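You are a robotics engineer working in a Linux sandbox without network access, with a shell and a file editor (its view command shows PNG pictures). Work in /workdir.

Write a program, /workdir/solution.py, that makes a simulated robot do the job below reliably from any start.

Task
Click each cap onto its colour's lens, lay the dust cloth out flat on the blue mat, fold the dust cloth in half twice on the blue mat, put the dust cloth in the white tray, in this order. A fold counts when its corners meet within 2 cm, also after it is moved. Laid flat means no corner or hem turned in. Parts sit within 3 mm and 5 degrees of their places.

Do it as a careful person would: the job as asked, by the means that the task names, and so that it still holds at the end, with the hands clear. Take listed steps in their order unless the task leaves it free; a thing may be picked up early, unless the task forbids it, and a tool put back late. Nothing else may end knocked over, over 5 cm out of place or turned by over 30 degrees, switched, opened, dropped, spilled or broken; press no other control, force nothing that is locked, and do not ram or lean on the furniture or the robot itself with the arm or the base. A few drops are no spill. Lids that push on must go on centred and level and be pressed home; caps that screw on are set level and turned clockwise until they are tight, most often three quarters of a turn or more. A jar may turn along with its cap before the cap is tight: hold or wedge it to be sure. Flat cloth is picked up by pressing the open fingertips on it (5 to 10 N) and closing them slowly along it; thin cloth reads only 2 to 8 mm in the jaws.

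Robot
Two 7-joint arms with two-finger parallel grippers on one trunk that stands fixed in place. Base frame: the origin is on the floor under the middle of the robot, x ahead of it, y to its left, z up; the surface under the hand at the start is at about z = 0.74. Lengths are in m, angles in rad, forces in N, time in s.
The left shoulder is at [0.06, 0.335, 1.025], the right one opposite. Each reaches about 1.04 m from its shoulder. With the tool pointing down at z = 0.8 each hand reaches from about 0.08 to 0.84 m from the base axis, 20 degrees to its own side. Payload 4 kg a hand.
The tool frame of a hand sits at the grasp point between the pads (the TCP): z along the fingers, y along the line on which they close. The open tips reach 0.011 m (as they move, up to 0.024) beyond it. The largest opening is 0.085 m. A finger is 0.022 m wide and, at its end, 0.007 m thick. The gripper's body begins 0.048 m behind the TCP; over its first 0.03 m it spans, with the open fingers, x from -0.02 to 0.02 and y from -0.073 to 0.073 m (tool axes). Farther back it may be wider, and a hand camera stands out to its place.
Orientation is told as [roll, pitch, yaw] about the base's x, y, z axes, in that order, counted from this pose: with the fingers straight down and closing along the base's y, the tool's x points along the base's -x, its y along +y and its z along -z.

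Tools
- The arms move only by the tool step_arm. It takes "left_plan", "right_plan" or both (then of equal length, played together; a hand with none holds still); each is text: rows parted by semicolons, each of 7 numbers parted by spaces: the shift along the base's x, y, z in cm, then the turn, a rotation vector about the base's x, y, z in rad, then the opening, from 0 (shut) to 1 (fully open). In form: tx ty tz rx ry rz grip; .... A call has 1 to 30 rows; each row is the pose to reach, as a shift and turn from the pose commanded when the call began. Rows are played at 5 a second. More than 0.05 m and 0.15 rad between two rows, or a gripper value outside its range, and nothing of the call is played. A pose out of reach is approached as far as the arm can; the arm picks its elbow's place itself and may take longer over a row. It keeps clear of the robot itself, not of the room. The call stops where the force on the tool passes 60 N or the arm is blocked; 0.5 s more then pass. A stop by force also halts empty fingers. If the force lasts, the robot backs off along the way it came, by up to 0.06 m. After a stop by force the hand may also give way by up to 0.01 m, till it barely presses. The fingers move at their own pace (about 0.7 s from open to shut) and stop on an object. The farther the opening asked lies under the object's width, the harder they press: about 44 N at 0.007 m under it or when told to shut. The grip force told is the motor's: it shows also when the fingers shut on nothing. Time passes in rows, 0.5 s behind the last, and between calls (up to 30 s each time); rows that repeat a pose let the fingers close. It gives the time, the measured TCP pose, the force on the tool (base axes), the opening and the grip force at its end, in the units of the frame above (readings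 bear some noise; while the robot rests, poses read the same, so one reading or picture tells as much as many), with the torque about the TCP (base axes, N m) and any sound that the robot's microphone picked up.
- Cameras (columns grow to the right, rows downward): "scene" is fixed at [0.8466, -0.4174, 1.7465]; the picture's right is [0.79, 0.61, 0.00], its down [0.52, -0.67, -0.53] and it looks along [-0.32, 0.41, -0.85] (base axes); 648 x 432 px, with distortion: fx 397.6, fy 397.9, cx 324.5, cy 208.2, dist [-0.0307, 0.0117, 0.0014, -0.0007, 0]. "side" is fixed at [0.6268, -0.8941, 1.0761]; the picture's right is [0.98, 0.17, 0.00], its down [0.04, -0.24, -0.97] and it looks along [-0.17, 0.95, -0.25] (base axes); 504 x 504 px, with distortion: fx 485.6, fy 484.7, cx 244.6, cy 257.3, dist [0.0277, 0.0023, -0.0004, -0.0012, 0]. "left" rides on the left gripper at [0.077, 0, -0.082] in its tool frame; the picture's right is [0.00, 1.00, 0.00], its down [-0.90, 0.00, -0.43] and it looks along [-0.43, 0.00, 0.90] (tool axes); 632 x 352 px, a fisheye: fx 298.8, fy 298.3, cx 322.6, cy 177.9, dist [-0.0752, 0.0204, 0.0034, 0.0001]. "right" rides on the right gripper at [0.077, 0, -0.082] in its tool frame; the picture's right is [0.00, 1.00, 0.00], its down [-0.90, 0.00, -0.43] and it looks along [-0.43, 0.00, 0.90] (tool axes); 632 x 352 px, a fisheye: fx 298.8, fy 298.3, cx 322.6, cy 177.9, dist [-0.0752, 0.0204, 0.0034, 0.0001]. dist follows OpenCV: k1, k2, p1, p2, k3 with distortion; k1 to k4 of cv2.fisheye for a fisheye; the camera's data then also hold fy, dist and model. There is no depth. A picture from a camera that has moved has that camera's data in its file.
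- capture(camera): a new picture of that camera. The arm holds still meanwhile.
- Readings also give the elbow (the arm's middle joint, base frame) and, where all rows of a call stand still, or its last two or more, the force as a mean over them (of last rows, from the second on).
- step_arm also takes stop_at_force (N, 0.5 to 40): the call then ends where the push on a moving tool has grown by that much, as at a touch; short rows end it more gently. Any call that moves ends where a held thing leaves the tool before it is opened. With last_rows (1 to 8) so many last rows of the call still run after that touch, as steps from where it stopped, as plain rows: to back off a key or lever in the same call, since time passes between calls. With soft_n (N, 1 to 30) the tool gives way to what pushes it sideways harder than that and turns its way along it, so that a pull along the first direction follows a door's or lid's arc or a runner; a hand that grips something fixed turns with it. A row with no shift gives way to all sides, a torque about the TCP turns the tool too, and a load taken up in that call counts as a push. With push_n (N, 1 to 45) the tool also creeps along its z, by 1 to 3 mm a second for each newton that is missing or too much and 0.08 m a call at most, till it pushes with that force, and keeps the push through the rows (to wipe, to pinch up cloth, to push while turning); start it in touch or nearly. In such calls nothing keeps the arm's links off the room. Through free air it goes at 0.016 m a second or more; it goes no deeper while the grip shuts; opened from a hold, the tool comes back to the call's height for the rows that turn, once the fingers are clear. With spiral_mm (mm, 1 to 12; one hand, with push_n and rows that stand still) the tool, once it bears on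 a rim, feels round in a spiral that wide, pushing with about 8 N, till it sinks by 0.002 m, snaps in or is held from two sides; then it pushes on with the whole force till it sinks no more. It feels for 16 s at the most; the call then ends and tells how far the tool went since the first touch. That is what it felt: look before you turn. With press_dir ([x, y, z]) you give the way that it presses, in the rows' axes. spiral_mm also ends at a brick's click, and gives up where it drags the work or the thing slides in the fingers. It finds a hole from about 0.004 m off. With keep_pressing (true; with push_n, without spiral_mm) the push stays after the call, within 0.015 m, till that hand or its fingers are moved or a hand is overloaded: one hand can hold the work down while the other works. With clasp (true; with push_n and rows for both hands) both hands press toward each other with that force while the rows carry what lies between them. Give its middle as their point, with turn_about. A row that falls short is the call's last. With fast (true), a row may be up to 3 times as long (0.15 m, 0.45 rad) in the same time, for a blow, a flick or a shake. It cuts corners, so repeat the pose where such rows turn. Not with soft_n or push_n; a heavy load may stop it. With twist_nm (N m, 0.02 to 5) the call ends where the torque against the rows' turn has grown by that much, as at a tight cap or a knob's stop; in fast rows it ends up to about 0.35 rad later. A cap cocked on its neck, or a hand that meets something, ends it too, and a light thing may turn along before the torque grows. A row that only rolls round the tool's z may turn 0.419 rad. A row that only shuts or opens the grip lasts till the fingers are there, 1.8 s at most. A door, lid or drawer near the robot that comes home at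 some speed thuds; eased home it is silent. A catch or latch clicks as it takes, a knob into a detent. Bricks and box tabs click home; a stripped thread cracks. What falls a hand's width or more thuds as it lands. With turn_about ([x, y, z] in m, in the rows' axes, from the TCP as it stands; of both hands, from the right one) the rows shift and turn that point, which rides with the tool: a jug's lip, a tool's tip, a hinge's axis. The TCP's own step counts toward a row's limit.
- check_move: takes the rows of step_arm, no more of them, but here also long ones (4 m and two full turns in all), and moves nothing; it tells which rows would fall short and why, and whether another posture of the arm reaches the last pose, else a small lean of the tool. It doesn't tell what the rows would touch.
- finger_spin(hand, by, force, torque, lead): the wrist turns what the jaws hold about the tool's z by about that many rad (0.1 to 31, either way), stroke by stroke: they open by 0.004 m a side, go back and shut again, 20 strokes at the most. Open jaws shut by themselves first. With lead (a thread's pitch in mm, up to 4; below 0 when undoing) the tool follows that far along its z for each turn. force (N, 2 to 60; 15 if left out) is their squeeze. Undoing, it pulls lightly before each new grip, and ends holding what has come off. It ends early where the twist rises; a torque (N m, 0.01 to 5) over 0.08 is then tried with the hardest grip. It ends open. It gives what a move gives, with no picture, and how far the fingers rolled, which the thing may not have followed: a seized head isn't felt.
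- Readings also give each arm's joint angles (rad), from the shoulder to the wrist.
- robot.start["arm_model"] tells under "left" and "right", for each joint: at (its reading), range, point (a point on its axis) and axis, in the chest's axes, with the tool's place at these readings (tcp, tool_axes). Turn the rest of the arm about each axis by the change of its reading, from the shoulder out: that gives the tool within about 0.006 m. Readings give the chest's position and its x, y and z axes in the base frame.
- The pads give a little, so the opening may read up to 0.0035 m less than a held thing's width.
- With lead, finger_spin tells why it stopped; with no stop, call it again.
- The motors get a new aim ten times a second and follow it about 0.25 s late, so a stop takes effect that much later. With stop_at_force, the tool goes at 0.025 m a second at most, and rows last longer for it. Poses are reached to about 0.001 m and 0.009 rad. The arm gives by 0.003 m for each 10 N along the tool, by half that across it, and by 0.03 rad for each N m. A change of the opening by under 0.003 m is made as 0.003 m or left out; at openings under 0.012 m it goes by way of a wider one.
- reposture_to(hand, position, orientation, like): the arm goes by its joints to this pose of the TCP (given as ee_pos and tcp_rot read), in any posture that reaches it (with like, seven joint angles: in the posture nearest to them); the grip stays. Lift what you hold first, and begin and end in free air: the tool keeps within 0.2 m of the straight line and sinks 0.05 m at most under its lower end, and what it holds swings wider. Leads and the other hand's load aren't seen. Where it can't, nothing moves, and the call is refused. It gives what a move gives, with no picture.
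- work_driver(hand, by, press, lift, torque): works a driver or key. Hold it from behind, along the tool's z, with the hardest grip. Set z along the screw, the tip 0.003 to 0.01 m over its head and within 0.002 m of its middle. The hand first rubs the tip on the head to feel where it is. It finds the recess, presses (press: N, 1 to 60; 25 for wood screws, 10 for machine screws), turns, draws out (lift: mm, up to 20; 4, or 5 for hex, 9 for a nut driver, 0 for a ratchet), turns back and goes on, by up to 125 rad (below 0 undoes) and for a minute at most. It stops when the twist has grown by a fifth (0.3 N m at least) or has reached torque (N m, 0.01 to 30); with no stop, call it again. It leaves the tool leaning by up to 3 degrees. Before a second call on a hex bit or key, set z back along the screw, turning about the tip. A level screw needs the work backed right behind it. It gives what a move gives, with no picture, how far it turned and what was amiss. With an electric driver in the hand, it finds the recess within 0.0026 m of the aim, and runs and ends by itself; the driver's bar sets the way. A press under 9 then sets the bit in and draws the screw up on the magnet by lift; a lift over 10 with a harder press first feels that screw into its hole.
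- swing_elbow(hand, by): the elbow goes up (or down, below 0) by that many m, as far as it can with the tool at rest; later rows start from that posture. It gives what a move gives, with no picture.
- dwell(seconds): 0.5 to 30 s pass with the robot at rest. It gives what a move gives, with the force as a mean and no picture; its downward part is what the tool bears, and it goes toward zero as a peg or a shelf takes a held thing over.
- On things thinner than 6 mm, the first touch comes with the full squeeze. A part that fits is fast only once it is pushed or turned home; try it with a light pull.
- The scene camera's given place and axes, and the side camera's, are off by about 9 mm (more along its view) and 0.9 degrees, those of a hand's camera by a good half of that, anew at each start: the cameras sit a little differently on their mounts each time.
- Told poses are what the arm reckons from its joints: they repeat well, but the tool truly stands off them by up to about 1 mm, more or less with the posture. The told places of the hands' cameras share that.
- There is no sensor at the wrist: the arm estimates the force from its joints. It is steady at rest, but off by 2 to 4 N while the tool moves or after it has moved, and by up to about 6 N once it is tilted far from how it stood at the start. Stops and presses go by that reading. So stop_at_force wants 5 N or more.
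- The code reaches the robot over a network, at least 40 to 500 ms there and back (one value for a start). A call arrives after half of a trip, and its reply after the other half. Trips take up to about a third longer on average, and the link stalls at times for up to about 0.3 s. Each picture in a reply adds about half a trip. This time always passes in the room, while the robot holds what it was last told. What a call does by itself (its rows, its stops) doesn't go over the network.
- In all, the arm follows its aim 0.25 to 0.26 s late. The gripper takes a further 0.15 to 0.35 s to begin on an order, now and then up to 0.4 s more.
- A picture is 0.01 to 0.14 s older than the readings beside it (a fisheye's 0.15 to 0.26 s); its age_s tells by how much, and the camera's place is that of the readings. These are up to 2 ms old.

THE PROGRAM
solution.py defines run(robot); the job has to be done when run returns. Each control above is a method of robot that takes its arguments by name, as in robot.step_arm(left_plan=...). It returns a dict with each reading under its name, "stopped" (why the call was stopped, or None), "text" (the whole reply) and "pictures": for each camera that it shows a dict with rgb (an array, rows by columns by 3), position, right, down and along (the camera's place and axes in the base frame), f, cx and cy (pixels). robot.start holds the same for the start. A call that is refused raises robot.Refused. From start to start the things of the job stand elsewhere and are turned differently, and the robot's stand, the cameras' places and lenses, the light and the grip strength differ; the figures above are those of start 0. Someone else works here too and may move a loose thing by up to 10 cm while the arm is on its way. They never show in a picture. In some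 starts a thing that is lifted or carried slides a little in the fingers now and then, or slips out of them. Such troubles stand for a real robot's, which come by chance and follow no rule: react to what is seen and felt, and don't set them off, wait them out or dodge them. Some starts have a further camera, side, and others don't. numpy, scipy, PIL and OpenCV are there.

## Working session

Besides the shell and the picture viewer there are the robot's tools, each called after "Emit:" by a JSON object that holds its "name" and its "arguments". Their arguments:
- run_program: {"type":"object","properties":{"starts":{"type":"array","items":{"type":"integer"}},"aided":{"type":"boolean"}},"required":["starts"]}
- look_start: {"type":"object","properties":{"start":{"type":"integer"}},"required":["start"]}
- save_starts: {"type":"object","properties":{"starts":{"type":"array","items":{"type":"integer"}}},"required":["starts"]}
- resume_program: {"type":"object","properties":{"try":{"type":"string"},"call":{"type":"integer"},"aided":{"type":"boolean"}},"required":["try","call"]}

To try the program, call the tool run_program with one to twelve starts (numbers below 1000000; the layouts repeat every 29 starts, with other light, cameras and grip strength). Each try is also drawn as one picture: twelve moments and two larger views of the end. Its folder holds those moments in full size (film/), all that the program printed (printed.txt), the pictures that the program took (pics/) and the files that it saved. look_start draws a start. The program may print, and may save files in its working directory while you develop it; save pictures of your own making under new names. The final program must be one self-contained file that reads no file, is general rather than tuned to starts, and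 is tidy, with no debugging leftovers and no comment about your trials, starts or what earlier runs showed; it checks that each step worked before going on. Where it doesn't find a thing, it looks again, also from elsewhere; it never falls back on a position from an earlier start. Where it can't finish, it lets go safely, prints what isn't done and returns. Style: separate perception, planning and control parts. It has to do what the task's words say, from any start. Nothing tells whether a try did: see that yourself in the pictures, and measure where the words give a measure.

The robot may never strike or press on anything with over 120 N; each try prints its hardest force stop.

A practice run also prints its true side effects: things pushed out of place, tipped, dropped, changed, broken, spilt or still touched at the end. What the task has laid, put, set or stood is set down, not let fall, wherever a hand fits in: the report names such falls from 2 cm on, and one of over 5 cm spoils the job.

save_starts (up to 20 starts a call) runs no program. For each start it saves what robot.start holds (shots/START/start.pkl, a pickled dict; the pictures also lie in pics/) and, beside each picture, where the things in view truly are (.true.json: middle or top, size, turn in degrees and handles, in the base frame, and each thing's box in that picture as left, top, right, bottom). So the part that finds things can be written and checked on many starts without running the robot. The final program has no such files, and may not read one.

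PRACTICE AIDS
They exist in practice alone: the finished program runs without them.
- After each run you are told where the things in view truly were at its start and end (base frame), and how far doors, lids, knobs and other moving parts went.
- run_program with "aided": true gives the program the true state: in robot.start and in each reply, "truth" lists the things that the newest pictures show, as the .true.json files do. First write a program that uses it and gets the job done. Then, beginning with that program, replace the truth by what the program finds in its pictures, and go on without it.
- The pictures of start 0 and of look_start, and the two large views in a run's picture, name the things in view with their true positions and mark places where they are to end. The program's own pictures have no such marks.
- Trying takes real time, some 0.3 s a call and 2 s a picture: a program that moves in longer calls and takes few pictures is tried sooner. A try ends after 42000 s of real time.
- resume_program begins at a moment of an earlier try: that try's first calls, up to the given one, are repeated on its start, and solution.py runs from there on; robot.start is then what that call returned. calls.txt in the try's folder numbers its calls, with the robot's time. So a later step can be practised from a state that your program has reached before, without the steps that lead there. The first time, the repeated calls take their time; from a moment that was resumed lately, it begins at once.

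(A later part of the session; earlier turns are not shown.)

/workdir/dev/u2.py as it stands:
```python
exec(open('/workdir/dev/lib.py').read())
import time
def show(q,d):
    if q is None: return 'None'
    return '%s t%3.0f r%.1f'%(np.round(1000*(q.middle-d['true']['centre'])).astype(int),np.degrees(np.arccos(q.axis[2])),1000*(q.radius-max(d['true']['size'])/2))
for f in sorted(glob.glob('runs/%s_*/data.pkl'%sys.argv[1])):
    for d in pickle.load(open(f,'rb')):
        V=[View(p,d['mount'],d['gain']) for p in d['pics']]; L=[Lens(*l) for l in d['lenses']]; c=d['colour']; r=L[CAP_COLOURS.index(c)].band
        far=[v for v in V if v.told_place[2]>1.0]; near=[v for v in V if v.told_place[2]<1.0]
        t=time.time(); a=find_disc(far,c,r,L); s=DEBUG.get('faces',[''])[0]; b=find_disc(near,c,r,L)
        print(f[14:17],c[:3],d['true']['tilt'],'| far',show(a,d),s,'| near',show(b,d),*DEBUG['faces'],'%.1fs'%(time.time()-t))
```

```bash
cd /workdir && cat src/22_capplan.py src/21_survey.py src/30_arms.py
```

```text
# ---------------------------------------------------------------------------
# Planning: how to hold a cap
# ---------------------------------------------------------------------------

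CAP_TILT = 0.25
CAP_PLAY = 0.007
YAWS = np.arange(-np.pi, np.pi, 0.1)
# Between these tilts, the hand and its camera stay clear of a table that the fingertips touch.
TILT_RANGE = (0.6 - np.pi / 2, 0.6)
# Balls (x, y, z, radius) in the tool frame along the camera's view of what lies between the fingers.
SIGHT_BALLS = np.array([[0.023, 0, -0.016, 0.012], [0.035, 0, -0.03, 0.01], [0.046, 0, -0.044, 0.008]])


class Obstacles:
    """What stands on the table besides the caps: low clutter, the lenses, and tall things behind them."""

    def __init__(self, chart, cluttered, lenses, caps):
        self.chart, self.lenses = chart, lenses
        for cap in caps:
            cluttered = cluttered & (np.linalg.norm(chart.xy - cap.xy, axis=2) > cap.radius + 0.005)
        behind = chart.xy[..., 0] > max(lens.x for lens in lenses) + 0.065
        self.to_low = ndimage.distance_transform_edt(~cluttered) * chart.cell
        self.to_tall = ndimage.distance_transform_edt(~(cluttered & behind)) * chart.cell

    def clearance(self, middles, radii, caps):
        """The least clearance of some balls from these things and some caps."""
        xy = middles[:, :2]
        charted = np.clip(xy, self.chart.xy[0, 0], self.chart.xy[-1, -1])
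        sides = [(self.chart.read(self.to_low, charted), TABLE_Z + 0.035),
                 (self.chart.read(self.to_tall, charted), TABLE_Z + 0.26)]
        sides += [(np.linalg.norm(xy - lens.xy, axis=1) - lens.band, lens.top + 0.004) for lens in self.lenses]
        sides += [(np.linalg.norm(xy - cap.xy, axis=1) - cap.radius, TABLE_Z + 0.02) for cap in caps]
        return min((np.hypot(side.clip(0), (middles[:, 2] - top).clip(0)) - radii).min() for side, top in sides)

    def free_spots(self, caps):
        """Places beside the lenses that are far from these things, some caps and the table's front."""
        xy = self.chart.xy[::10, ::10].reshape(-1, 2)
        room = np.min([self.chart.read(self.to_low, xy), xy[:, 0] - self.chart.low[0] - 0.03,
                       max(lens.x for lens in self.lenses) - xy[:, 0], xy[:, 1] - self.chart.low[1] - 0.05,
                       *(np.linalg.norm(xy - cap.xy, axis=1) - cap.radius for cap in caps)], 0)
        return xy[room > room.max() - 0.012]


def finger_balls(grip):
    """Balls (x, y, z, radius) in the tool frame round the fingers at an opening."""
    half = grip * FULL_OPENING / 2
    pads = [[x, half + 0.004, z, 0.005] for x in (-0.007, 0, 0.007) for z in (0.017, 0.005)]
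    one = np.array(pads + [[0, half + 0.008, -0.01, 0.012], [0, half + 0.014, -0.03, 0.016]])
    return np.vstack([one, one * [1, -1, 1, 1]])


def cap_pose(middle, yaw, grip):
    """The pose in which the fingers hold a cap whose underside is at this point."""
    R = tool(yaw, CAP_TILT)
    lowest = FINGER_HALF_WIDTH * np.sin(CAP_TILT) + 0.001
    return Pose(middle + lowest * UP - tip_ahead(grip) * R[:, 2], R, grip)


def cap_grip(cap):
    return 2 * (cap.radius + CAP_PLAY) / FULL_OPENING


def pressing_pose(top, yaw):
    """The pose with the shut fingertips flat on a point."""
    return Pose(top + TIP_AHEAD * UP, tool(yaw), 0)


def pose_merit(hand, pose, clearance, wound):
    """High where a pose is clear, in reach and in sight, and rolls the wrist little from a winding."""
    roll = winding(hand, pose)
    reach = WRIST_REACH - wrist_distance(hand, point(pose.p, TABLE_Z + 0.1), pose.R)
    room, sight = (clearance(pose.p + shape[:, :3] @ pose.R.T, shape[:, 3])
                   for shape in (np.vstack([finger_balls(pose.grip), HAND_BALLS[3:]]), SIGHT_BALLS))
    return (min(room, 0.008) + 0.4 * min(sight, 0.002) + 5 * min(reach, 0)
            + 0.05 * min(abs(wrap(roll)) - 0.45, 0) - 0.0006 * abs(roll - wound))


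def repeating(yaw, failed):
    """The merit that a yaw loses by being like some that failed."""
    return 0.004 * sum(abs(wrap(yaw - other)) < 0.7 for other in failed)


def best_yaw(pose_at, merit, failed=()):
    return max(YAWS, key=lambda yaw: merit(pose_at(yaw)) - repeating(yaw, failed))


class RightingPlan:
    """Takes a fallen cap across its level diameter, and sets it down on a free spot, up to a quarter turn nearer to upright."""

    def __init__(self, hand, disc, spots, merit, failed):
        self.disc, self.ahead = disc, tip_ahead(2 * disc.radius / FULL_OPENING)
        yaws = YAWS if abs(disc.axis[2]) == 1 else azimuth(disc.axis) + np.array([0, np.pi])
        self.yaw, tilt = max(product(yaws, np.linspace(-0.6, 0.6, 5)), key=lambda hold: (
            merit(self.holding(*hold)) + 0.008 * self.turned(*hold)[0] - repeating(hold[0], failed)
            + 0.05 * min(wrist_bend(hand, self.holding(*hold)) - 0.35, 0)))
        self.take, last_tilt = self.holding(self.yaw, tilt), self.turned(self.yaw, tilt)[1]
        sideways = [tool(way * np.pi / 2 + off, last_tilt) for way in (1, -1) for off in (-0.4, 0, 0.4)]
        self.spot, R = max(product(spots, sideways), key=lambda place: merit(self.setting_down(*place)))
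        self.leave = self.setting_down(self.spot, R)
        DEBUG["right"] = "yaw %.1f tilt %.1f -> %.2f up %.2f m %.0f %.0f" % (self.yaw, tilt, last_tilt, self.turned(self.yaw, tilt)[0], 1000 * merit(self.take), 1000 * merit(self.leave))  # DEV

    def on_cap(self, tips, R, floor):
        lowest = floor + FINGER_HALF_WIDTH * abs(R[2, 0]) + 0.001
        return Pose(point(tips, max(tips[2], lowest)) - self.ahead * R[:, 2], R, cap_grip(self.disc))

    def holding(self, yaw, tilt):
        R = tool(yaw, tilt)
        return self.on_cap(self.disc.middle + 0.004 * R[:, 2], R, max(TABLE_Z, self.disc.middle[2] - self.disc.half_height - 0.002))

    def turned(self, yaw, tilt):
        """How far up the axis of the cap so held can be brought, and the tilt that does it."""
        axis = self.disc.axis @ tool(yaw, tilt)
        return max((tool(0, last)[2] @ axis, last) for last in np.linspace(*TILT_RANGE, 22))

    def setting_down(self, spot, R):
        change = R @ self.take.R.T
        middle = point(spot, TABLE_Z + self.disc._replace(axis=change @ self.disc.axis).half_height)
        return self.on_cap(middle + change @ (self.take.p + self.ahead * self.take.R[:, 2] - self.disc.middle), R, TABLE_Z)

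def survey_poses(mat):
    """For each hand, poses that show its side of the mat, and what stands there, from four sides."""
    front = mat.x - mat.length / 2
    stops = {"left": [(0.12, -0.05, 0.20, 0.6), (0.18, -0.05, 0.29, np.pi / 2),
                      (0.15, -0.01, 0.19, np.pi), (0.15, 0.05, 0.28, 4.5)],
             "right": [(0.16, 0.075, 0.25, -0.7), (0.20, 0.115, 0.17, -np.pi / 2),
                       (0.20, 0.035, 0.25, np.pi), (0.19, 0.035, 0.18, np.pi / 2)]}
    return {hand: [Pose(np.array([front + ahead, mat.y + SIDE[hand] * (mat.width / 2 + out), TABLE_Z + height]), tool(yaw), 1)
                   for ahead, out, height, yaw in stops[hand]] for hand in HANDS}


def front_pose(hand, mat, height):
    """A pose that shows the table's front edge from above."""
    return Pose(np.array([mat.x - mat.length / 2, mat.y + SIDE[hand] * 0.2, TABLE_Z + height]), tool(SIDE[hand] * np.pi / 2), 1)


def search_poses(mat, near):
    """Poses from which the right hand looks for a lost thing: round a place first, then farther afield."""
    front = mat.x - mat.length / 2
    side = mat.y - mat.width / 2
    places = [near, near, (front + 0.2, side - 0.1), (front + 0.1, side - 0.3), (front + 0.15, side + 0.1)]
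    yaws = [-np.pi / 2, np.pi / 2, np.pi, -np.pi / 2, -np.pi / 2]
    return [Pose(np.array([np.clip(x, front, front + 0.2), y, TABLE_Z + 0.24]), tool(yaw), 1) for (x, y), yaw in zip(places, yaws)]



def examining_poses(mat, xy):
    """Poses from which the right hand sees a place aslant and from three sides, clear of the tall things behind."""
    front = mat.x - mat.length / 2
    places = {yaw: xy - 0.05 * heading(yaw) for yaw in (-0.6, -2.65, np.pi / 2)}
    return [Pose(np.array([np.clip(x, front - 0.05, front + 0.22), y, TABLE_Z + 0.14]), tool(yaw), 1) for yaw, (x, y) in places.items()]

# ---------------------------------------------------------------------------
# Control: the arms
# ---------------------------------------------------------------------------

EMPTY_WIDTH = 0.001
USUAL_POSTURE = (0, 0.5, 0, 1.4, 0, 1.3, 0)
WRIST_BENT_BACK = (0.8, 0.7, -0.6, 2.0, -1.2, -1.0, -0.9)


class Arms:
    """Plays absolute poses on the robot and keeps its newest readings."""

    def __init__(self, robot):
        self.robot = robot
        self.reading = robot.start
        self.snaps = 0
        self.mounts = {hand: np.zeros(6) for hand in HANDS}
        self.gains = {hand: gain_for(robot.start["pictures"][hand]) for hand in HANDS}
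        self.grip = {hand: min(1.0, robot.start[hand + "_width"] / FULL_OPENING) for hand in HANDS}

    def pose(self, hand):
        R = Rotation.from_euler("xyz", self.reading[hand + "_tcp_rot"]).as_matrix() @ TOOL_DOWN
        return Pose(np.array(self.reading[hand + "_ee_pos"], float), R, self.grip[hand])

    def poses(self):
        return {hand: self.pose(hand) for hand in HANDS}

    def width(self, hand):
        return self.reading[hand + "_width"]

    def force(self, hand):  # DEV
        return np.array(self.reading[hand + "_force"], float)  # DEV
  # DEV
    def note(self, reading):
        self.reading = reading
        self.snaps += any(line.startswith("heard") and ("snap" in line or "click" in line)
                          for line in reading["text"].splitlines())
        return reading

    def holds(self, hand):
        return self.grip[hand] == 0 and self.width(hand) > EMPTY_WIDTH

    def send(self, rows, options):
        plans = {}
        for hand, poses in rows.items():
            now = self.pose(hand)
            plans[hand + "_plan"] = "; ".join(
                " ".join("%.4f" % value for value in [*(100 * (pose.p - now.p)), *turn_between(now.R, pose.R), pose.grip])
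                for pose in poses)
        try:
            self.note(self.robot.step_arm(**plans, **options))
        except self.robot.Refused as refusal:
            raise Trouble(f"a move was refused: {refusal}") from refusal
        log_step(self, rows, options)  # DEV
        return self.reading["stopped"] or ""

    def play(self, rows, **options):
        """Plays rows of poses, a list for each hand, to their end or to a touch that the options wait for."""
        count = max(len(poses) for poses in rows.values())
        rows = {hand: poses + poses[-1:] * (count - len(poses)) for hand, poses in rows.items()}
        gaps = [hand_gap(*(rows[hand][k] if hand in rows else self.pose(hand) for hand in HANDS)) for k in range(count)]
        if min(gaps) < min(0, hand_gap(*map(self.pose, HANDS)) - 0.002):
            raise Trouble("the hands would meet")
        first = 0
        while True:
            part = {hand: poses[first:first + 30] for hand, poses in rows.items()}
            stopped = self.send(part, options)
            last_row = re.search(r"in row (\d+)", stopped)
            played = int(last_row[1]) if last_row else min(30, count - first)
            self.grip.update({hand: poses[played - 1].grip for hand, poses in part.items()})
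            missed = max(np.linalg.norm(self.pose(hand).p - poses[played - 1].p) for hand, poses in part.items())
            if "blocked" in stopped or "its limit" in stopped or "out of reach" in self.reading["text"] and missed > 0.008:
                raise Trouble("an arm could not go on")
            if first + played == count or stopped and "left the tool" not in stopped:
                return
            first += max(played - 1, 1)

    def follow(self, ways, step=0.045, **options):
        """Moves through waypoints, each a dict of poses by hand. A shut hand opens before it moves on."""
        now = {hand: self.pose(hand) for way in ways for hand in way}
        rows = {hand: [] for hand in now}
        for way in ways:
            goal = {**now, **{hand: reachable(hand, pose) for hand, pose in way.items()}}
            opens = any(now[hand].grip == 0 < goal[hand].grip for hand in now)
            count = max(rows_between(now[hand], goal[hand], step) for hand in now)
            for hand in now:
                rows[hand] += [now[hand]._replace(grip=goal[hand].grip)] * opens
                rows[hand] += [between(now[hand], goal[hand], k / count) for k in range(1, count + 1)]
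            now = goal
        self.play(rows, **options)

    def winding(self, hand):
        model = self.robot.start["arm_model"][hand]
        return np.pi + np.sign(np.dot(model["axis"][6], model["tool_axes"][2])) * self.reading[hand + "_joint angles"][6]

    def travel(self, goals, **options):
        """Moves through free air, rolling each wrist the way round that keeps it off its stop."""
        goals, rolls = {hand: reachable(hand, goal) for hand, goal in goals.items()}, {}
        for hand, goal in goals.items():
            shortest = swing_and_roll(self.pose(hand).R, goal.R)[1]
            wound, wanted = self.winding(hand), winding(hand, goal)
            rolls[hand] = wanted - wound + wrap(shortest - wanted + wound)
            if abs(wrap(wanted)) < WRIST_SLACK and -WRIST_SLACK < wound + shortest < 2 * np.pi + 2 * WRIST_SLACK:
                rolls[hand] = shortest
        count = max(rows_between(self.pose(hand), goal, 0.045, rolls[hand]) for hand, goal in goals.items())
        self.play({hand: [between(self.pose(hand), goal, k / count, rolls[hand]) for k in range(1, count + 1)]
                   for hand, goal in goals.items()}, **options)

    def reposture(self, hand, goal, posture=USUAL_POSTURE):
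        """Goes to a pose by the joints, so that shoulder and wrist end up bent the way round that a posture has them."""
        angles = Rotation.from_matrix(goal.R @ TOOL_DOWN).as_euler("xyz")
        try:
            self.note(self.robot.reposture_to(hand=hand, position=goal.p.tolist(), orientation=angles.tolist(), like=list(posture)))
        except self.robot.Refused:
            log("straighten refused")  # DEV
            self.travel({hand: goal})
        log("straighten", self.reading["time_s"], str(self.reading[hand + "_joint angles"]))  # DEV

    def unflip(self, hand):
        """Turns a shoulder that stands bent over backward, and so near a joint's end, the usual way round."""
        first, second, third, *others = self.reading[hand + "_joint angles"]
        if second < 0:
            self.reposture(hand, self.pose(hand), (wrap(first + np.pi), -second, wrap(third + np.pi), *others))

    def view(self, hand, reading):
        return View(reading["pictures"][hand], self.mounts[hand], self.gains[hand])

    def look(self, *hands):
        """Pictures taken once the arms have come to rest."""
        self.note(self.robot.dwell(seconds=0.5))
        return [self.view(hand, self.robot.capture(camera=hand)) for hand in hands]
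```

```bash
cd /workdir && cat src/00_head.py src/20_kin.py src/60_run.py exp/u2.py dev/ul.py
```

```text
"""Caps the lenses, spreads the dust cloth, folds it twice and puts it in the tray."""
import re
from collections import namedtuple
from contextlib import suppress
from functools import partial
from itertools import product

import cv2
import numpy as np
from scipy import ndimage
from scipy.spatial.transform import Rotation

HANDS = ("left", "right")
SIDE = {"left": 1, "right": -1}
UP = np.array([0.0, 0.0, 1.0])
TABLE_Z = 0.74
MAT_Z = 0.742

DEBUG = {}  # DEV
Pose = namedtuple("Pose", "p R grip")


class Trouble(Exception):
    """A step did not go as planned."""


# A picture that shows too little ends a step as well, by leaving a measurement without data.
SETBACKS = (Trouble, ValueError, LookupError)


def unit(v):
    v = np.asarray(v, float)
    return v / np.linalg.norm(v)


def heading(angle):
    return np.array([np.cos(angle), np.sin(angle)])


def azimuth(v):
    return float(np.arctan2(v[1], v[0]))


def wrap(angle, period=2 * np.pi):
    return (angle + period / 2) % period - period / 2


def point(xy, z):
    return np.array([xy[0], xy[1], z], float)


def turn(vector):
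    return Rotation.from_rotvec(vector).as_matrix()


def turn_between(first, second):
    return Rotation.from_matrix(second @ first.T).as_rotvec()


def fit(errors, guess, spread, tolerances):
    """Least squares that ignores outliers; each value is expected within its spread of the guess."""
    guess, spread = np.array(guess, float), np.array(spread, float)
    values = guess.copy()
    for tolerance in tolerances:
        error = errors(values)
        slopes = np.column_stack([(errors(values + step) - error) * 100 for step in np.diag(spread) / 100])
        weighted = slopes.T * (0.1 * tolerance ** 2 / (tolerance ** 2 + error ** 2) ** 2)
        values -= spread * np.linalg.solve(weighted @ slopes + np.eye(len(values)),
                                           weighted @ error + (values - guess) / spread)
    return values


def narrowing(first, last, steps=12):
    return [*np.geomspace(first, last, steps), last, last]


# ---------------------------------------------------------------------------
# Planning: hand poses
# ---------------------------------------------------------------------------

TOOL_DOWN = np.diag([-1.0, 1.0, -1.0])
SHOULDER = {"left": np.array([0.06, 0.335, 1.025]), "right": np.array([0.06, -0.335, 1.025])}
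UPPER_ARM, FOREARM = 0.42, 0.315
WRIST_BACK = 0.309
WRIST_NEAREST, WRIST_REACH, WRIST_FARTHEST = 0.252, 0.718, 0.731
WRIST_SLACK = 0.2
TIP_AHEAD = 0.024
FINGER_HALF_WIDTH = 0.011
FULL_OPENING = 0.085
# Balls (x, y, z, radius) in the tool frame that enclose a hand, its camera and its wrist.
HAND_BALLS = np.array([
    [0, 0, 0.008, 0.016], [0, 0.035, -0.035, 0.022], [0, -0.035, -0.035, 0.022],
    [0, 0.045, -0.07, 0.022], [0, -0.045, -0.07, 0.022], [0, 0, -0.11, 0.042],
    [0, 0, -0.16, 0.042], [0, 0, -0.21, 0.042], [0, 0, -0.26, 0.046], [0, 0, -0.309, 0.058],
    [0.085, 0, -0.098, 0.024], [0.058, 0.03, -0.155, 0.025], [0.058, -0.03, -0.155, 0.025],
    [-0.04, 0, -0.11, 0.026]])


def tool(yaw, tilt=0.0):
    """Tool axes at a yaw; a positive tilt points the fingers away from the camera's side."""
    return turn(yaw * UP) @ turn([0, -tilt, 0]) @ TOOL_DOWN


def leaned(R, toward, angle):
    """The axes R leaned so that the fingers point toward an azimuth."""
    return turn(angle * np.array([np.sin(toward), -np.cos(toward), 0])) @ R


def wrist_distance(hand, tcp, R):
    return np.linalg.norm(tcp - WRIST_BACK * R[:, 2] - SHOULDER[hand])


def in_reach(hand, tips, R, limit=WRIST_REACH):
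    """R, leaned about the fingertips as little as the arm's reach demands."""
    axis = unit(np.cross(R[:, 2], tips - SHOULDER[hand]))
    for angle in np.arange(0, 1.6, 0.01) * np.sign(wrist_distance(hand, tips - TIP_AHEAD * R[:, 2], R) - 0.5):
        leaning = turn(angle * axis) @ R
        if WRIST_NEAREST <= wrist_distance(hand, tips - TIP_AHEAD * leaning[:, 2], leaning) <= limit:
            break
    return leaning


def tip_ahead(grip):
    """How far the fingertips reach beyond the TCP at an opening."""
    return TIP_AHEAD - 0.013 * grip ** 2


def tips_of(pose):
    return pose.p + TIP_AHEAD * pose.R[:, 2]


def tips_at(hand, xy, height, R, grip=0.0, floor=MAT_Z, limit=WRIST_REACH):
    """The pose with the shut fingertips over xy, their lowest edge at a height over the floor."""
    R = in_reach(hand, point(xy, floor + height), R, limit)
    edge = FINGER_HALF_WIDTH * abs(R[2, 0]) + 0.007 * abs(R[2, 1])
    return Pose(point(xy, floor + height + edge) - TIP_AHEAD * R[:, 2], R, grip)


def reachable(hand, pose):
    """A pose, leaned about the fingertips where the arm could not take it otherwise."""
    R = in_reach(hand, tips_of(pose), pose.R, WRIST_FARTHEST)
    return Pose(tips_of(pose) - TIP_AHEAD * R[:, 2], R, pose.grip)


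def balls(pose):
    return pose.p + HAND_BALLS[:, :3] @ pose.R.T


def hand_gap(first, second):
    """The clearance between two hands."""
    apart = np.linalg.norm(balls(first)[:, None] - balls(second)[None], axis=2)
    return float((apart - HAND_BALLS[:, 3, None] - HAND_BALLS[None, :, 3]).min())


def swing_and_roll(first, second):
    """The turn that aligns two tools' fingers, and the roll about the fingers that then remains."""
    axis = np.cross(first[:, 2], second[:, 2])
    swing = axis * np.arctan2(np.linalg.norm(axis), first[:, 2] @ second[:, 2]) / max(np.linalg.norm(axis), 1e-9)
    rest = (turn(swing) @ first).T @ second
    return swing, float(np.arctan2(rest[1, 0], rest[0, 0]))


def rows_between(first, second, step, roll=None):
    """How many rows a move takes, so that none goes farther than a step or turns too much."""
    swing, shortest = swing_and_roll(first.R, second.R)
    angle = np.hypot(np.linalg.norm(swing), shortest if roll is None else roll)
    return int(np.ceil(max(np.linalg.norm(second.p - first.p) / step, angle / 0.14, 1)))


def between(first, second, share, roll=None):
    swing, shortest = swing_and_roll(first.R, second.R)
    R = turn(share * swing) @ first.R @ turn(share * (shortest if roll is None else roll) * UP)
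    return Pose(first.p + share * (second.p - first.p), R, second.grip)


def forearm(hand, pose):
    """The way from the raised elbow to the wrist."""
    wrist = pose.p - WRIST_BACK * pose.R[:, 2]
    way = unit(wrist - SHOULDER[hand])
    span = min(np.linalg.norm(wrist - SHOULDER[hand]), UPPER_ARM + FOREARM)
    along = (UPPER_ARM ** 2 - FOREARM ** 2 + span ** 2) / (2 * span)
    elbow = SHOULDER[hand] + along * way + np.sqrt(max(UPPER_ARM ** 2 - along ** 2, 0)) * unit(UP - way * way[2])
    return unit(wrist - elbow)


def winding(hand, pose):
    """How far a pose rolls the wrist from its stop (0 to 2 pi), where the camera faces the elbow."""
    return -azimuth(-forearm(hand, pose) @ pose.R) % (2 * np.pi)


def wrist_bend(hand, pose):
    """How far the fingers point down from the forearm's line; near 0 the wrist flips over."""
    way = forearm(hand, pose)
    plane = np.array([-UP, unit(point(way, 0))])
    return azimuth(plane @ way) - azimuth(plane @ pose.R[:, 2])


# ---------------------------------------------------------------------------
# The job
# ---------------------------------------------------------------------------

def cap_lenses(arms, site):
    """Gives the colours that are left undone."""
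    try:
        return Capping(arms, site).cap_all()
    except SETBACKS as trouble:
        print(f"caps: {trouble}")
        return CAP_COLOURS


def run(robot):
    arms = Arms(robot)
    try:
        site = Site(arms)
    except SETBACKS as trouble:
        print(f"Not done: any of the job, as {trouble}.")
        return
    save_site(arms, site)  # DEV
    undone = [f"the {colour} cap" for colour in cap_lenses(arms, site)]
    log("CAPS", undone, arms.reading["time_s"])  # DEV
    undone += ClothWork(arms, site).finish()
    print(f"Not done: {', '.join(undone)}." if undone else "Done: the lenses are capped and the folded cloth is in the tray.")
    log("DONE", undone, arms.reading["time_s"])  # DEV
_put_on=Capping.put_on
DROPPED=set()
def put_on(self,colour):
    if colour not in DROPPED:
        DROPPED.add(colour); A=self.arms; h='right'; rng=np.random.default_rng(int(A.reading['time_s']*1000))
        lens,cap=self.lenses[colour],self.caps[colour]; now=A.pose(h); goal=self.held_at(point(lens.xy,self.carry_z),now.R)
        way=goal.p-now.p; short=rng.choice([0,0.005,0.012,0.02,0.03,0.04,0.055]); p=goal.p-short*unit(way)
        R=turn(rng.uniform(-0.5,0.1)*(short>0)*-now.R[:,1])@now.R
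        self.move(Pose(p,R,0)); self.set_grip(cap_grip(cap)); A.look(h); self.set_grip(0); A.look(h)
        log('DROP',colour,short,true_cap(A,colour),'lens',lens.xy)
    return _put_on(self,colour)
Capping.put_on=put_on
def run(robot):
    try:
        A=Arms(robot); S=Site(A); save_site(A,S); log('UNDONE',Capping(A,S).cap_all())
    except Exception as e:
        import traceback; log('CRASH',traceback.format_exc()[-900:])
CAP_TRIES=3
import sys,glob,re
for f in sorted(glob.glob('/workdir/runs/%s_*/log.txt'%sys.argv[1])):
    out='\n== '+f.split('/')[-2]
    for l in open(f):
        l=l.strip()
        if l.startswith('DROP'): out+='\n'+l[5:].split(' lens')[0].replace('0.0','.0')+':'
        elif l.startswith('lens '): out+=' '+('bare' if 'bare' in l else 'ONLENS')+('(%s)'%' '.join(re.findall(r'\d\.\d\d',l)[-4:]) if 'False' not in l else '')
        elif l.startswith('exam'):
            n=re.findall(r'-?\d+',l)
            out+=' [t%s/%s e%d]'%(n[3],n[7],max(abs(int(a)-int(b)) for a,b in zip(n[:3],n[4:7]))) if len(n)==8 else ' [%s]'%l[5:]
        elif l.startswith('took'): w=l.split(); out+=' %s y%s %s>%s m%s,%s'%(w[1][0],w[3],w[5],w[7],w[11],w[12])
        elif l.startswith('TROUBLE') and 'on the way' not in l: out+=' !'+l[8:]
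        elif l.startswith('seat '): out+=' '+' '.join(l.split()[1:3])
        elif l.startswith('STEP') and 'was asked' not in l: out+='\n    '+l[:170]
        elif re.match('UNDONE|CRASH|\w*Error',l): out+='\n'+l
    print(out,end='')
```

```bash
cd /workdir && cat dev/u2.py && cat src/90_dev.py && cat src/10_see.py && ls runs | tail -15 && ls runs/202_*/ | head -30
```

```text
exec(open('/workdir/dev/lib.py').read())
import time
def show(q,d):
    if q is None: return 'None'
    return '%s t%3.0f r%.1f'%(np.round(1000*(q.middle-d['true']['centre'])).astype(int),np.degrees(np.arccos(q.axis[2])),1000*(q.radius-max(d['true']['size'])/2))
for f in sorted(glob.glob('runs/%s_*/data.pkl'%sys.argv[1])):
    for d in pickle.load(open(f,'rb')):
        V=[View(p,d['mount'],d['gain']) for p in d['pics']]; L=[Lens(*l) for l in d['lenses']]; c=d['colour']; r=L[CAP_COLOURS.index(c)].band
        far=[v for v in V if v.told_place[2]>1.0]; near=[v for v in V if v.told_place[2]<1.0]
        t=time.time(); a=find_disc(far,c,r,L); s=DEBUG.get('faces',[''])[0]; b=find_disc(near,c,r,L)
        print(f[14:17],c[:3],d['true']['tilt'],'| far',show(a,d),s,'| near',show(b,d),*DEBUG['faces'],'%.1fs'%(time.time()-t))

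import time as _time
_T=[_time.time()]
QUIET=[True]
def log_step(A,rows,options):
    r=A.reading; gap=min(hand_gap(*[rows[h][k] if h in rows else A.pose(h) for h in HANDS]) for k in range(len(next(iter(rows.values())))))
    odd=['GAP %.3f'%gap]*(gap<0.015)+[l[:150] for l in r['text'].split('\n') if 'out of reach' in l or l.startswith('heard') and 'snap' not in l]
    for h in rows:
        j=r[h+'_joint angles']
        if j[1]<0.2 or abs(j[0])>1.8 or abs(j[6])>2.95: odd.append('%s joints %s'%(h,j))
    if QUIET[0] and not odd and (not r['stopped'] or 'spiral_mm' in options or 'left the tool' in r['stopped']): return
    log('  STEP t=%.1f'%r['time_s'],(r['stopped'] or '')[:110],odd or '',' | '.join('%s %s F%s w%.4f'%(h[0],r[h+'_ee_pos'],r[h+'_force'],r[h+'_width']) for h in rows))
def truth(r):
    return {t['name']:t for t in (r.get('truth') or [])}
def true_corners(A,show=True):
    c=truth(A.reading).get('dust cloth')
    if not c: return None
    k=np.array(c['own_corners'])
    if show: print('  CLOTH',c['own_corners'],c['lies_open'],c['top_z'],{f'{i}{j}':int(round(1000*np.linalg.norm(k[i]-k[j]))) for i in range(4) for j in range(i)})
    return k
def pinch(A,tg,g0=0.55,force=7,n=10,shift=None,g1=0):
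    A.follow([{h:tips_at(h,xy,0.035,R,g0) for h,(xy,R) in tg.items()},{h:tips_at(h,xy,0.002,R,g0) for h,(xy,R) in tg.items()}])
    rows={}
    for h in tg:
        p=A.pose(h); s=shift[h] if shift else np.zeros(3)
        rows[h]=[p]*2+[Pose(p.p+s*k/n,p.R,g0+(g1-g0)*k/n) for k in range(1,n+1)]+[Pose(p.p+s,p.R,g1)]
    return A.play(rows,push_n=force)
def chk(A,hand,poses):
    now=A.pose(hand)
    plan="; ".join(" ".join("%.4f"%v for v in [*(100*(p.p-now.p)),*turn_between(now.R,p.R),p.grip]) for p in poses)
    t=A.robot.check_move(**{hand+'_plan':plan})['text']
    return 'ok' if t.startswith('every') else t[26:200]
def lower_tip_at(p,R,grip):
    w=grip*FULL_OPENING; n=R[:,1]*np.sign(R[2,1])
    return Pose(np.array(p)+n*w/2-(TIP_AHEAD-0.013*grip**2)*R[:,2],R,grip)

np.set_printoptions(precision=4,suppress=True,legacy='1.25')
def _fmt(a):
    if isinstance(a,(float,np.floating)): return '%.4f'%a
    if isinstance(a,np.ndarray): return '['+' '.join('%.0f'%(1000*x) if abs(x)>0.02 else '%.1f'%(1000*x) for x in a.ravel())+']'
    if isinstance(a,(tuple,list)): return '('+' '.join(_fmt(x) for x in a)+')'
    return str(a)
_LOG=[None]
def log(*a):
    if _LOG[0] is None: _LOG[0]=open('log.txt','w')
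    _LOG[0].write(' '.join(_fmt(x) for x in a)+'\n'); _LOG[0].flush()
def true_cap(A,c):
    t=truth(A.reading).get(c+' lens cap'); return t and (np.array(t['centre']),t['tilt'])
def log_cloth(A,tag):
    c=truth(A.reading).get('dust cloth')
    if not c: return None
    k=np.array(c['own_corners']); d={f'{i}{j}':int(round(1000*np.linalg.norm(k[i]-k[j]))) for i in range(4) for j in range(i)}
    near=' '.join('%s:%d'%(a,b) for a,b in d.items() if b<100)
    log(' CLOTH',tag,'t%.0f'%A.reading['time_s'],*(k[:2] if near.count(':')>1 else k),near,'open %.2f'%c['lies_open'],'top %.3f'%c['top_z'])
    return k
def rel(A,hand,p):
    q=A.pose(hand); return (p-tips_of(q))@q.R
def rel_near(A,hand):
    k=true_corners(A,0)
    if k is None: return ''
    t=tips_of(A.pose(hand)); i=np.linalg.norm(k-t,axis=1).argmin(); return ('%s c%d w%.1f'%(hand[0],i,1000*A.width(hand)),rel(A,hand,k[i]))
def true_ends(A,hand):
    k=true_corners(A,0)
    if k is None: return ''
    t=tips_of(A.pose(hand)); i=np.argsort(np.abs(k[:,1]-t[1]))[:2]
    return [rel(A,hand,k[j]) for j in i]
def save_site(A,S):
    import pickle
    pickle.dump(dict(gains=A.gains,mounts=A.mounts,mat=tuple(S.mat),mats={h:tuple(m) for h,m in S.mats.items()},edge=S.table_edge,model=A.robot.start['arm_model']),open('site.pkl','wb'))
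def load_site(robot,name):
    import pickle
    d=pickle.load(open(f'/workdir/runs/{name}/site.pkl','rb')); robot.start['pictures']={h:dict(rgb=np.full((2,2,3),255)) for h in HANDS}; robot.start['arm_model']=d['model']
    A=Arms(robot); A.mounts=d['mounts']; A.gains=d.get('gains',A.gains); S=Site.__new__(Site); S.arms=A; S.mat=Rectangle(*d['mat']); S.mats={h:Rectangle(*m) for h,m in d['mats'].items()}; S.table_edge=d['edge']
    for h in HANDS:
        if A.width(h)<0.007: A.grip[h]=0
    return A,S
def resumed(robot):
    import glob,pickle,os
    t=robot.start['time_s']; p=np.array(robot.start['left_ee_pos'])
    found=[f for f in sorted(glob.glob('/workdir/runs/*_start*/site.pkl'))[-40:] if os.path.exists(f[:-8]+'calls.txt') and any(l.split()[3]=='dwell' and abs(float(l.split()[1])-t)<0.06 for l in open(f[:-8]+'calls.txt') if len(l.split())>3)
           and abs(pickle.load(open(f,'rb'))['mat'][1]-truth(robot.start)['blue mat']['top'][1])<0.01]
    log('site',t,[f.split('/')[-2] for f in found]); A,S=load_site(robot,found[0].split('/')[-2]); save_site(A,S); return A,S
def variant(options):
    import os
    f='/workdir/exp/counter'; k=int(open(f).read()); open(f,'w').write(str(k+1)); v=options[k%len(options)]; log('VARIANT',k,v); return v
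def log_stack(A,tag,lower):
    k=true_corners(A,0)
    if k is not None: log(' ',tag,*((k[:,:2]-lower.middle)@lower.axes.T))
def peek(A,hand,T,phi,elev=0.6,d=0.16):
    R=tool(phi,np.pi/2-elev-0.445); cam=np.array(T)-d*np.array([np.cos(elev)*np.cos(phi),np.cos(elev)*np.sin(phi),-np.sin(elev)])
    g=Pose(cam-R@[0.077,0,-0.082],R,1); up=g._replace(p=g.p+0.08*UP)
    A.travel({hand:up}); A.follow([{hand:g}]); v=A.look(hand)[0]; A.follow([{hand:up}]); return v
def gaps(A,tag,ref):
    k=true_corners(A,0)
    if k is None: return
    log('  ',tag,*((k[1:,:2]-k[0,:2])@Rectangle(0,0,ref,0,0).axes.T),'max %.0f'%(1000*np.linalg.norm(k[:,None]-k[None],axis=2).max()),'w%.1f'%(1000*A.width('left')))
def half_goal(S):
    o=np.array([S.table_edge-OVERHANG,min(0.15,S.mat.y+0.17)]); return Rectangle(*(o+HALF_SIZE*[0.5,-0.5]@Rectangle(0,0,FOLD_YAW,0,0).axes),FOLD_YAW,*HALF_SIZE)

# ---------------------------------------------------------------------------
# Perception: cameras
# ---------------------------------------------------------------------------

# Hue range in degrees, least saturation, least brightness, and the RGB weights that bring it out.
PAINTS = {
    "purple": (250, 310, 0.16, 0.2, (0, -1, 1)),
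    "red": (340, 372, 0.25, 0.25, (1, -1.3, 0.3)),
    "yellow": (43, 72, 0.36, 0.4, (0, 1, -1)),
    "green": (100, 170, 0.18, 0.15, (-1, 1, 0)),
    "blue": (205, 235, 0.44, 0.3, (-1, 0, 1)),
    "mat": (178, 245, 0.14, 0.15, (-1, 0, 1)),
    "table": (26, 100, 0.03, 0.42, (1, 0, -1)),
    "cloth": (-10, 48, 0.46, 0.2, (1, -0.2, -0.8)),
    "warm": (-25, 62, 0.18, 0.2, (1, -0.2, -0.8)),
}
CAP_COLOURS = ("purple", "red", "yellow", "green", "blue")


class View:
    """A picture, brightened by a gain, and its fisheye camera, whose told place is corrected by a mount (shift and turn)."""

    def __init__(self, picture, mount, gain):
        self.rgb = picture["rgb"]  # DEV
        self.smooth = cv2.GaussianBlur(np.minimum(np.float32(picture["rgb"]) * (gain / 255), 1), (0, 0), 0.6)
        self.hsv = cv2.cvtColor(self.smooth, cv2.COLOR_RGB2HSV)
        self.mount = mount
        self.told_place = np.array(picture["position"], float)
        self.told_axes = Rotation.from_matrix(np.array([picture[k] for k in ("right", "down", "along")]).T).as_matrix()
        self.focal = np.array([picture["f"], picture["fy"]])
        self.middle = np.array([picture["cx"], picture["cy"]])
        self.matrix = np.array([[self.focal[0], 0, self.middle[0]], [0, self.focal[1], self.middle[1]], [0, 0, 1]])
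        self.dist = np.array(picture["dist"], float)
        value = self.hsv[..., 2]
        self.brightness = value / np.percentile(np.append(value[self.paint("table")], 0.6), 60)

    def frame(self, mount=None):
        mount = self.mount if mount is None else mount
        return self.told_place + self.told_axes @ mount[:3], self.told_axes @ turn(mount[3:])

    def bearings(self, pixels):
        """Unit rays through pixels, in the camera's own axes."""
        if not len(pixels):
            return np.zeros((0, 3))
        flat = cv2.fisheye.undistortPoints(np.asarray(pixels, float).reshape(-1, 1, 2), self.matrix, self.dist).reshape(-1, 2)
        rays = np.column_stack([flat, np.ones(len(flat))])
        return rays / np.linalg.norm(rays, axis=1, keepdims=True)

    def on_level(self, bearings, z, mount=None):
        """Where rays meet the level z."""
        place, axes = self.frame(mount)
        rays = bearings @ axes.T
        return place[:2] + rays[:, :2] * ((z - place[2]) / np.minimum(rays[:, 2:], -0.02))

    def project(self, points):
        place, axes = self.frame()
        x, y, z = np.moveaxis((np.asarray(points, float) - place) @ axes, -1, 0)
        radius = np.maximum(np.hypot(x, y), 1e-9)
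        angle = np.minimum(np.arctan2(radius, z), 1.5)
        scale = angle * np.polyval([*self.dist[::-1], 1], angle ** 2) / radius
        return np.stack([x * scale, y * scale], -1) * self.focal + self.middle

    def paint(self, name):
        """The pixels of a named colour. Glaring white counts as table, which a bright camera shows so."""
        low, high, saturation, brightness, _ = PAINTS[name]
        hue = (self.hsv[..., 0] - low) % 360
        painted = (hue <= high - low) & (self.hsv[..., 1] >= saturation) & (self.hsv[..., 2] >= brightness)
        return painted | (self.smooth.min(2) > 0.93) if name == "table" else painted

    def edges(self, name):
        """The edges of a named colour, to a fraction of a pixel."""
        return edges(self.smooth @ np.float32(PAINTS[name][4]))


def gain_for(picture):
    """The factor that brings a dim camera's pictures of the workplace up to the usual brightness."""
    return max(1.0, 220 / float(np.percentile(picture["rgb"].max(2), 90)))


def edges(level, contrast=0.08):
    """Where an image passes the middle between its highs and lows nearby."""
    window = np.ones((7, 7), np.uint8)
    high, low = cv2.dilate(level, window), cv2.erode(level, window)
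    level = level - (high + low) / 2
    found = []
    for step in ((0, 1), (1, 0)):
        ahead = np.roll(level, np.negative(step), (0, 1))
        crossing = (level * ahead < 0) & (high - low > contrast) & (np.abs(level - ahead) > 0.1 * (high - low))
        rows, columns = np.nonzero(crossing[:-1, :-1])
        share = level[rows, columns] / (level[rows, columns] - ahead[rows, columns])
        found.append(np.column_stack([columns + share * step[1], rows + share * step[0]]))
    return np.vstack(found)

200_start323
200_start324
200_start325
200_start326
200_start327
201_start328
201_start329
201_start330
201_start331
202_start332
202_start333
202_start334
202_start335
202_start336
202_start337
runs/202_start332/:
calls.txt
film
film.png
log.txt
pics
printed.txt
site.pkl
solution.py

runs/202_start333/:
calls.txt
film
film.png
log.txt
pics
printed.txt
site.pkl
solution.py

runs/202_start334/:
calls.txt
film
film.png
log.txt
pics
printed.txt
site.pkl
solution.py
```

```bash
cd /workdir && head -40 runs/202_start334/log.txt | cut -c1-200; ls runs/202_start334/pics | head -30; ls runs/202_start334/pics | wc -l; sed -n 1,5p runs/202_start334/calls.txt | cut -c1-200; cat dev/lib.py; cat runs/202_start334/pics/$(ls runs/202_start334/pics | grep json | sed -n 20p) | head -c 900
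```

```text
 grasp [768 -327 740] [767 -326 740] 3133 0.83
DROP purple 0.0120 ([527 -436 746] 0) lens [503 -269]
 carry slid False 2804 0.79 0.0000
  lens has it ([-1.7 -0.8] bright 0.50 closed 0.68 0.27 0.94)
  STEP t=63.7 stopped in row 1 (right hand): the force on the tool changed by as much as was asked; the commanded pose now l  r [0.5027, -0.2692, 0.8025] F[0.4, 0.0, 2.4] w0.0000
 press 0 [-11.3 -2.2 45] [-0.3 0.4 19.4]
 more 0 [-13.6 -2.5 53] [-0.3 0.4 19.4]
 seat 0 proud ([-3.9 -5.0] bright 0.54 closed 0.67 0.25 0.90) ([527 -436 746] 0)
  STEP t=87.5 stopped in row 1 (right hand): the force on the tool changed by as much as was asked; the commanded pose now l  r [0.7642, -0.3301, 0.7656] F[-0.9, 0.0, 2.5] w0.0000
  exam purple ([528 -436 747] t0) true ([527 -436 746] 0)
TROUBLE purple it sat askew
 grasp [528 -436 740] [528 -436 740] 2955 0.88
 carry slid [-0.5 0.8 0.0] 2973 0.88 0.0279
 push depth 0.0089 1.7000 (: [-0.0014, 0.0003, -0.0013]) : it sank and bears again, or is held from tw
  STEP t=147.8 stopped in row 1 (right hand): the force on the tool changed by as much as was asked; the commanded pose now l  r [0.5034, -0.2696, 0.8074] F[-1.7, -0.9, 2.0] w0.0000
 press 1 [-11.6 -4.4 45] [-0.0 -0.3 22]
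 seat 1 home ([0.2 -1.2] bright 0.89 closed 0.97 0.89 0.91) ([503 -270 776] 0)
 grasp [718 -381 740] [718 -381 740] 3778 1.00
DROP red 0.0550 ([603 -344 753] 149) lens [555 -270]
 carry slid False 3618 0.96 0.0000
  lens has it ([1.6 0.4] bright 0.60 closed 0.79 0.25 0.90)
  STEP t=194.5 stopped in row 1 (right hand): the force on the tool changed by as much as was asked; the commanded pose now l  r [0.5552, -0.2693, 0.8086] F[-0.1, 0.7, 2.1] w0.0000
 press 0 [-13.3 -1.8 44] [-0.1 0.3 18.8]
 more 0 [-15.5 -2.3 52] [-0.1 0.3 18.8]
 seat 0 proud ([1.9 -0.7] bright 0.35 closed 0.65 0.22 0.77) ([603 -344 753] 149)
TROUBLE red a move was refused: row 1 steps farther than a row can; nothing moved
 grasp [718 -381 740] None 806 0.71
TROUBLE red it was not between the fingers
 grasp [602 -345 740] [604 -345 740] 2390 0.58
 carry slid [0.3 -2.4 0.0] 2326 0.67 0.0324
 push depth 0.0092 1.7000 (: [0.0027, -0.0003, -0.0074]) : it sank and bears again, or is held from tw
  STEP t=259.4 stopped in row 1 (right hand): the force on the tool changed by as much as was asked; the commanded pose now l  r [0.5548, -0.2692, 0.8204] F[0.0, -0.3, 1.0] w0.0000
 press 0 [-8.1 -0.8 45] [2.1 1.3 29]
 more 0 [-8.2 -1.1 49] [3.3 1.8 29]
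 seat 0 proud ([2.1 -1.9] bright 0.60 closed 0.52 0.21 0.81) ([500 -440 753] 31)
  STEP t=282.3 stopped in row 1 (right hand): the force on the tool changed by as much as was asked; the commanded pose now l  r [0.6061, -0.3465, 0.7654] F[0.5, -1.4, 2.8] w0.0000
  exam red ([501 -440 754] t180) true ([500 -440 753] 31)
  took True yaw 2.5 tilt 0.6 -> -0.97 up -0.00 m 1 8 0.0324 [-0.5 -0.3 -0.6] to [496 -509]
  exam red ([505 -492 747] t0) true ([504 -492 746] 0)
TROUBLE red it sat askew
000_left.json
000_left.png
000_right.json
000_right.png
000_scene.json
000_scene.png
000_side.json
000_side.png
003_left.json
003_left.png
004_right.json
004_right.png
008_left.json
008_left.png
009_right.json
009_right.png
013_left.json
013_left.png
014_right.json
014_right.png
018_left.json
018_left.png
019_right.json
019_right.png
025_right.json
025_right.png
029_right.json
029_right.png
035_right.json
035_right.png
230
1 2.0 s step_arm
2 3.3 s dwell
3 3.7 s capture
4 4.2 s capture
5 6.7 s step_arm
import sys,glob,json,pickle; sys.path.insert(0,'/workdir/dev'); sys.path.insert(0,'/workdir')
from cam import load; from layouts import things; from montage import montage
for _f in sorted(glob.glob('/workdir/src/[0-8]*.py')): exec(compile(open(_f).read(),_f,'exec'))
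def files(r,call):
    """pictures taken by the captures that follow this dwell call"""
    r='/workdir/runs/'+r; L=[l.split() for l in open(r+'/calls.txt') if len(l.split())>3 and l.split()[0].isdigit()]
    caps=[int(l[0]) for l in L if l[3]=='capture']; fs=[f for f in sorted(glob.glob(r+'/pics/*.png')) if not f.split('/')[-1].startswith('000')]
    caps=caps[len(caps)-len(fs):]; out=[]; k=call+1
    while k in caps: out.append(fs[caps.index(k)]); k+=1
    return out
def views(r,call):
    d=pickle.load(open(f'/workdir/runs/{r}/site.pkl','rb'))
    return [View(load(f),d['mounts'][h:=f.split('_')[-1][:-4]],gain(r,h)) for f in files(r,call)],Rectangle(*d['mat'])
def dwells(r):
    return [(int(l.split()[0]),float(l.split()[1])) for l in open(f'/workdir/runs/{r}/calls.txt') if len(l.split())>3 and l.split()[3]=='dwell']
def at(r,t): return min(dwells(r),key=lambda d:abs(d[1]-t))[0]
def crop(v,xy,h,size=330,z=0.748):
    P=v.project(np.array([[xy[0]+i*h,xy[1]+j*h,z] for i in(-1,1) for j in(-1,1)])); c=v.project(np.array([xy[0],xy[1],z])); n=int(np.ptp(P,axis=0).max())
    return cv2.resize(cv2.getRectSubPix(v.rgb[:,:,::-1].copy(),(n,n),tuple(map(float,c))),(size,size),interpolation=cv2.INTER_CUBIC)

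def gain(r,h):
    try: return gain_for(load(f'/workdir/runs/{r}/pics/000_{h}.png'))
    except Exception: return 1.0
{"position": [0.6458, -0.4052, 1.061], "right": [-1.0, 0.0033, -0.001], "down": [0.0025, 0.9019, 0.432], "along": [0.0022, 0.432, -0.9019], "f": 298.8, "cx": 322.6, "cy": 177.9, "fy": 298.3, "dist": [-0.0752, 0.0204, 0.0034, 0.0001], "model": "fisheye", "age_s": 0.248}
```

```bash
cd /workdir && grep -l "proud" runs/*/log.txt | head -40; grep -h "^ *seat .*proud" runs/1[0-9]*/log.txt runs/0*/log.txt runs/20[01]*/log.txt | cut -c1-160 | head -40; cat src/35_site.py
```

```text
runs/045_start1/log.txt
runs/045_start11/log.txt
runs/045_start16/log.txt
runs/045_start7/log.txt
runs/202_start332/log.txt
runs/202_start333/log.txt
runs/202_start334/log.txt
runs/202_start335/log.txt
runs/202_start336/log.txt
runs/202_start337/log.txt
 seat proud rise 14.0 closed 0.80 ([503 -370 777] 0)
 seat proud rise 13.5 closed 0.70 ([555 -270 783] 0)
 seat proud rise 13.0 closed 0.80 ([611 -270 791] 0)
 seat proud rise 12.0 closed 0.00 ([733 -270 787] 0)
 seat proud rise 14.5 closed 0.35 ([503 -370 777] 0)
 seat proud rise 12.5 closed 0.00 ([555 -370 782] 0)
 seat proud rise 11.0 closed 0.00 ([733 -370 787] 0)
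 seat proud rise 11.5 closed 0.00 ([670 -420 778] 0)
 seat proud rise 12.5 closed 0.00 ([733 -420 787] 0)

# ---------------------------------------------------------------------------
# Control: looking round
# ---------------------------------------------------------------------------

class Site:
    """The fixed things of the workplace, measured from several sides by both hand cameras."""

    def __init__(self, arms):
        self.arms = arms
        self.views = {hand: [arms.view(hand, arms.robot.start)] for hand in HANDS}
        self.mat = self.first_sight_of_mat()
        self.visit(survey_poses(self.mat))
        self.mats = {hand: calibrate(self.views[hand], self.mat) for hand in HANDS}
        self.mat = Rectangle(*np.mean(list(self.mats.values()), 0))
        self.table_edge = self.find_table_edge()

    def visit(self, poses):
        """Takes a picture from each pose, in the order that rolls the wrists least."""
        ordered = {hand: sorted(stops, key=lambda pose: abs(winding(hand, pose) - self.arms.winding(hand)))
                   for hand, stops in poses.items()}
        for stop in zip(*ordered.values()):
            for hand in ordered:
                self.arms.unflip(hand)
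            self.arms.travel(dict(zip(ordered, stop)))
            for hand, view in zip(ordered, self.arms.look(*ordered)):
                self.views[hand].append(view)

    def first_sight_of_mat(self):
        with suppress(Trouble):
            return rough_mat([self.views[hand][0] for hand in HANDS])
        self.visit({hand: [Pose(np.array([0.55, SIDE[hand] * 0.2, TABLE_Z + 0.36]), tool(SIDE[hand] * 0.4), 1)] for hand in HANDS})
        return rough_mat([view for hand in HANDS for view in self.views[hand]])

    def find_table_edge(self):
        for height in (0.25, 0.18, None):
            if seen := [edge for hand in HANDS if (edge := table_front(self.views[hand], self.mats[hand]))]:
                return float(np.mean(seen))
            if height:
                self.visit({hand: [front_pose(hand, self.mat, height)] for hand in HANDS})
        raise Trouble("the table's edge is not in sight")
```

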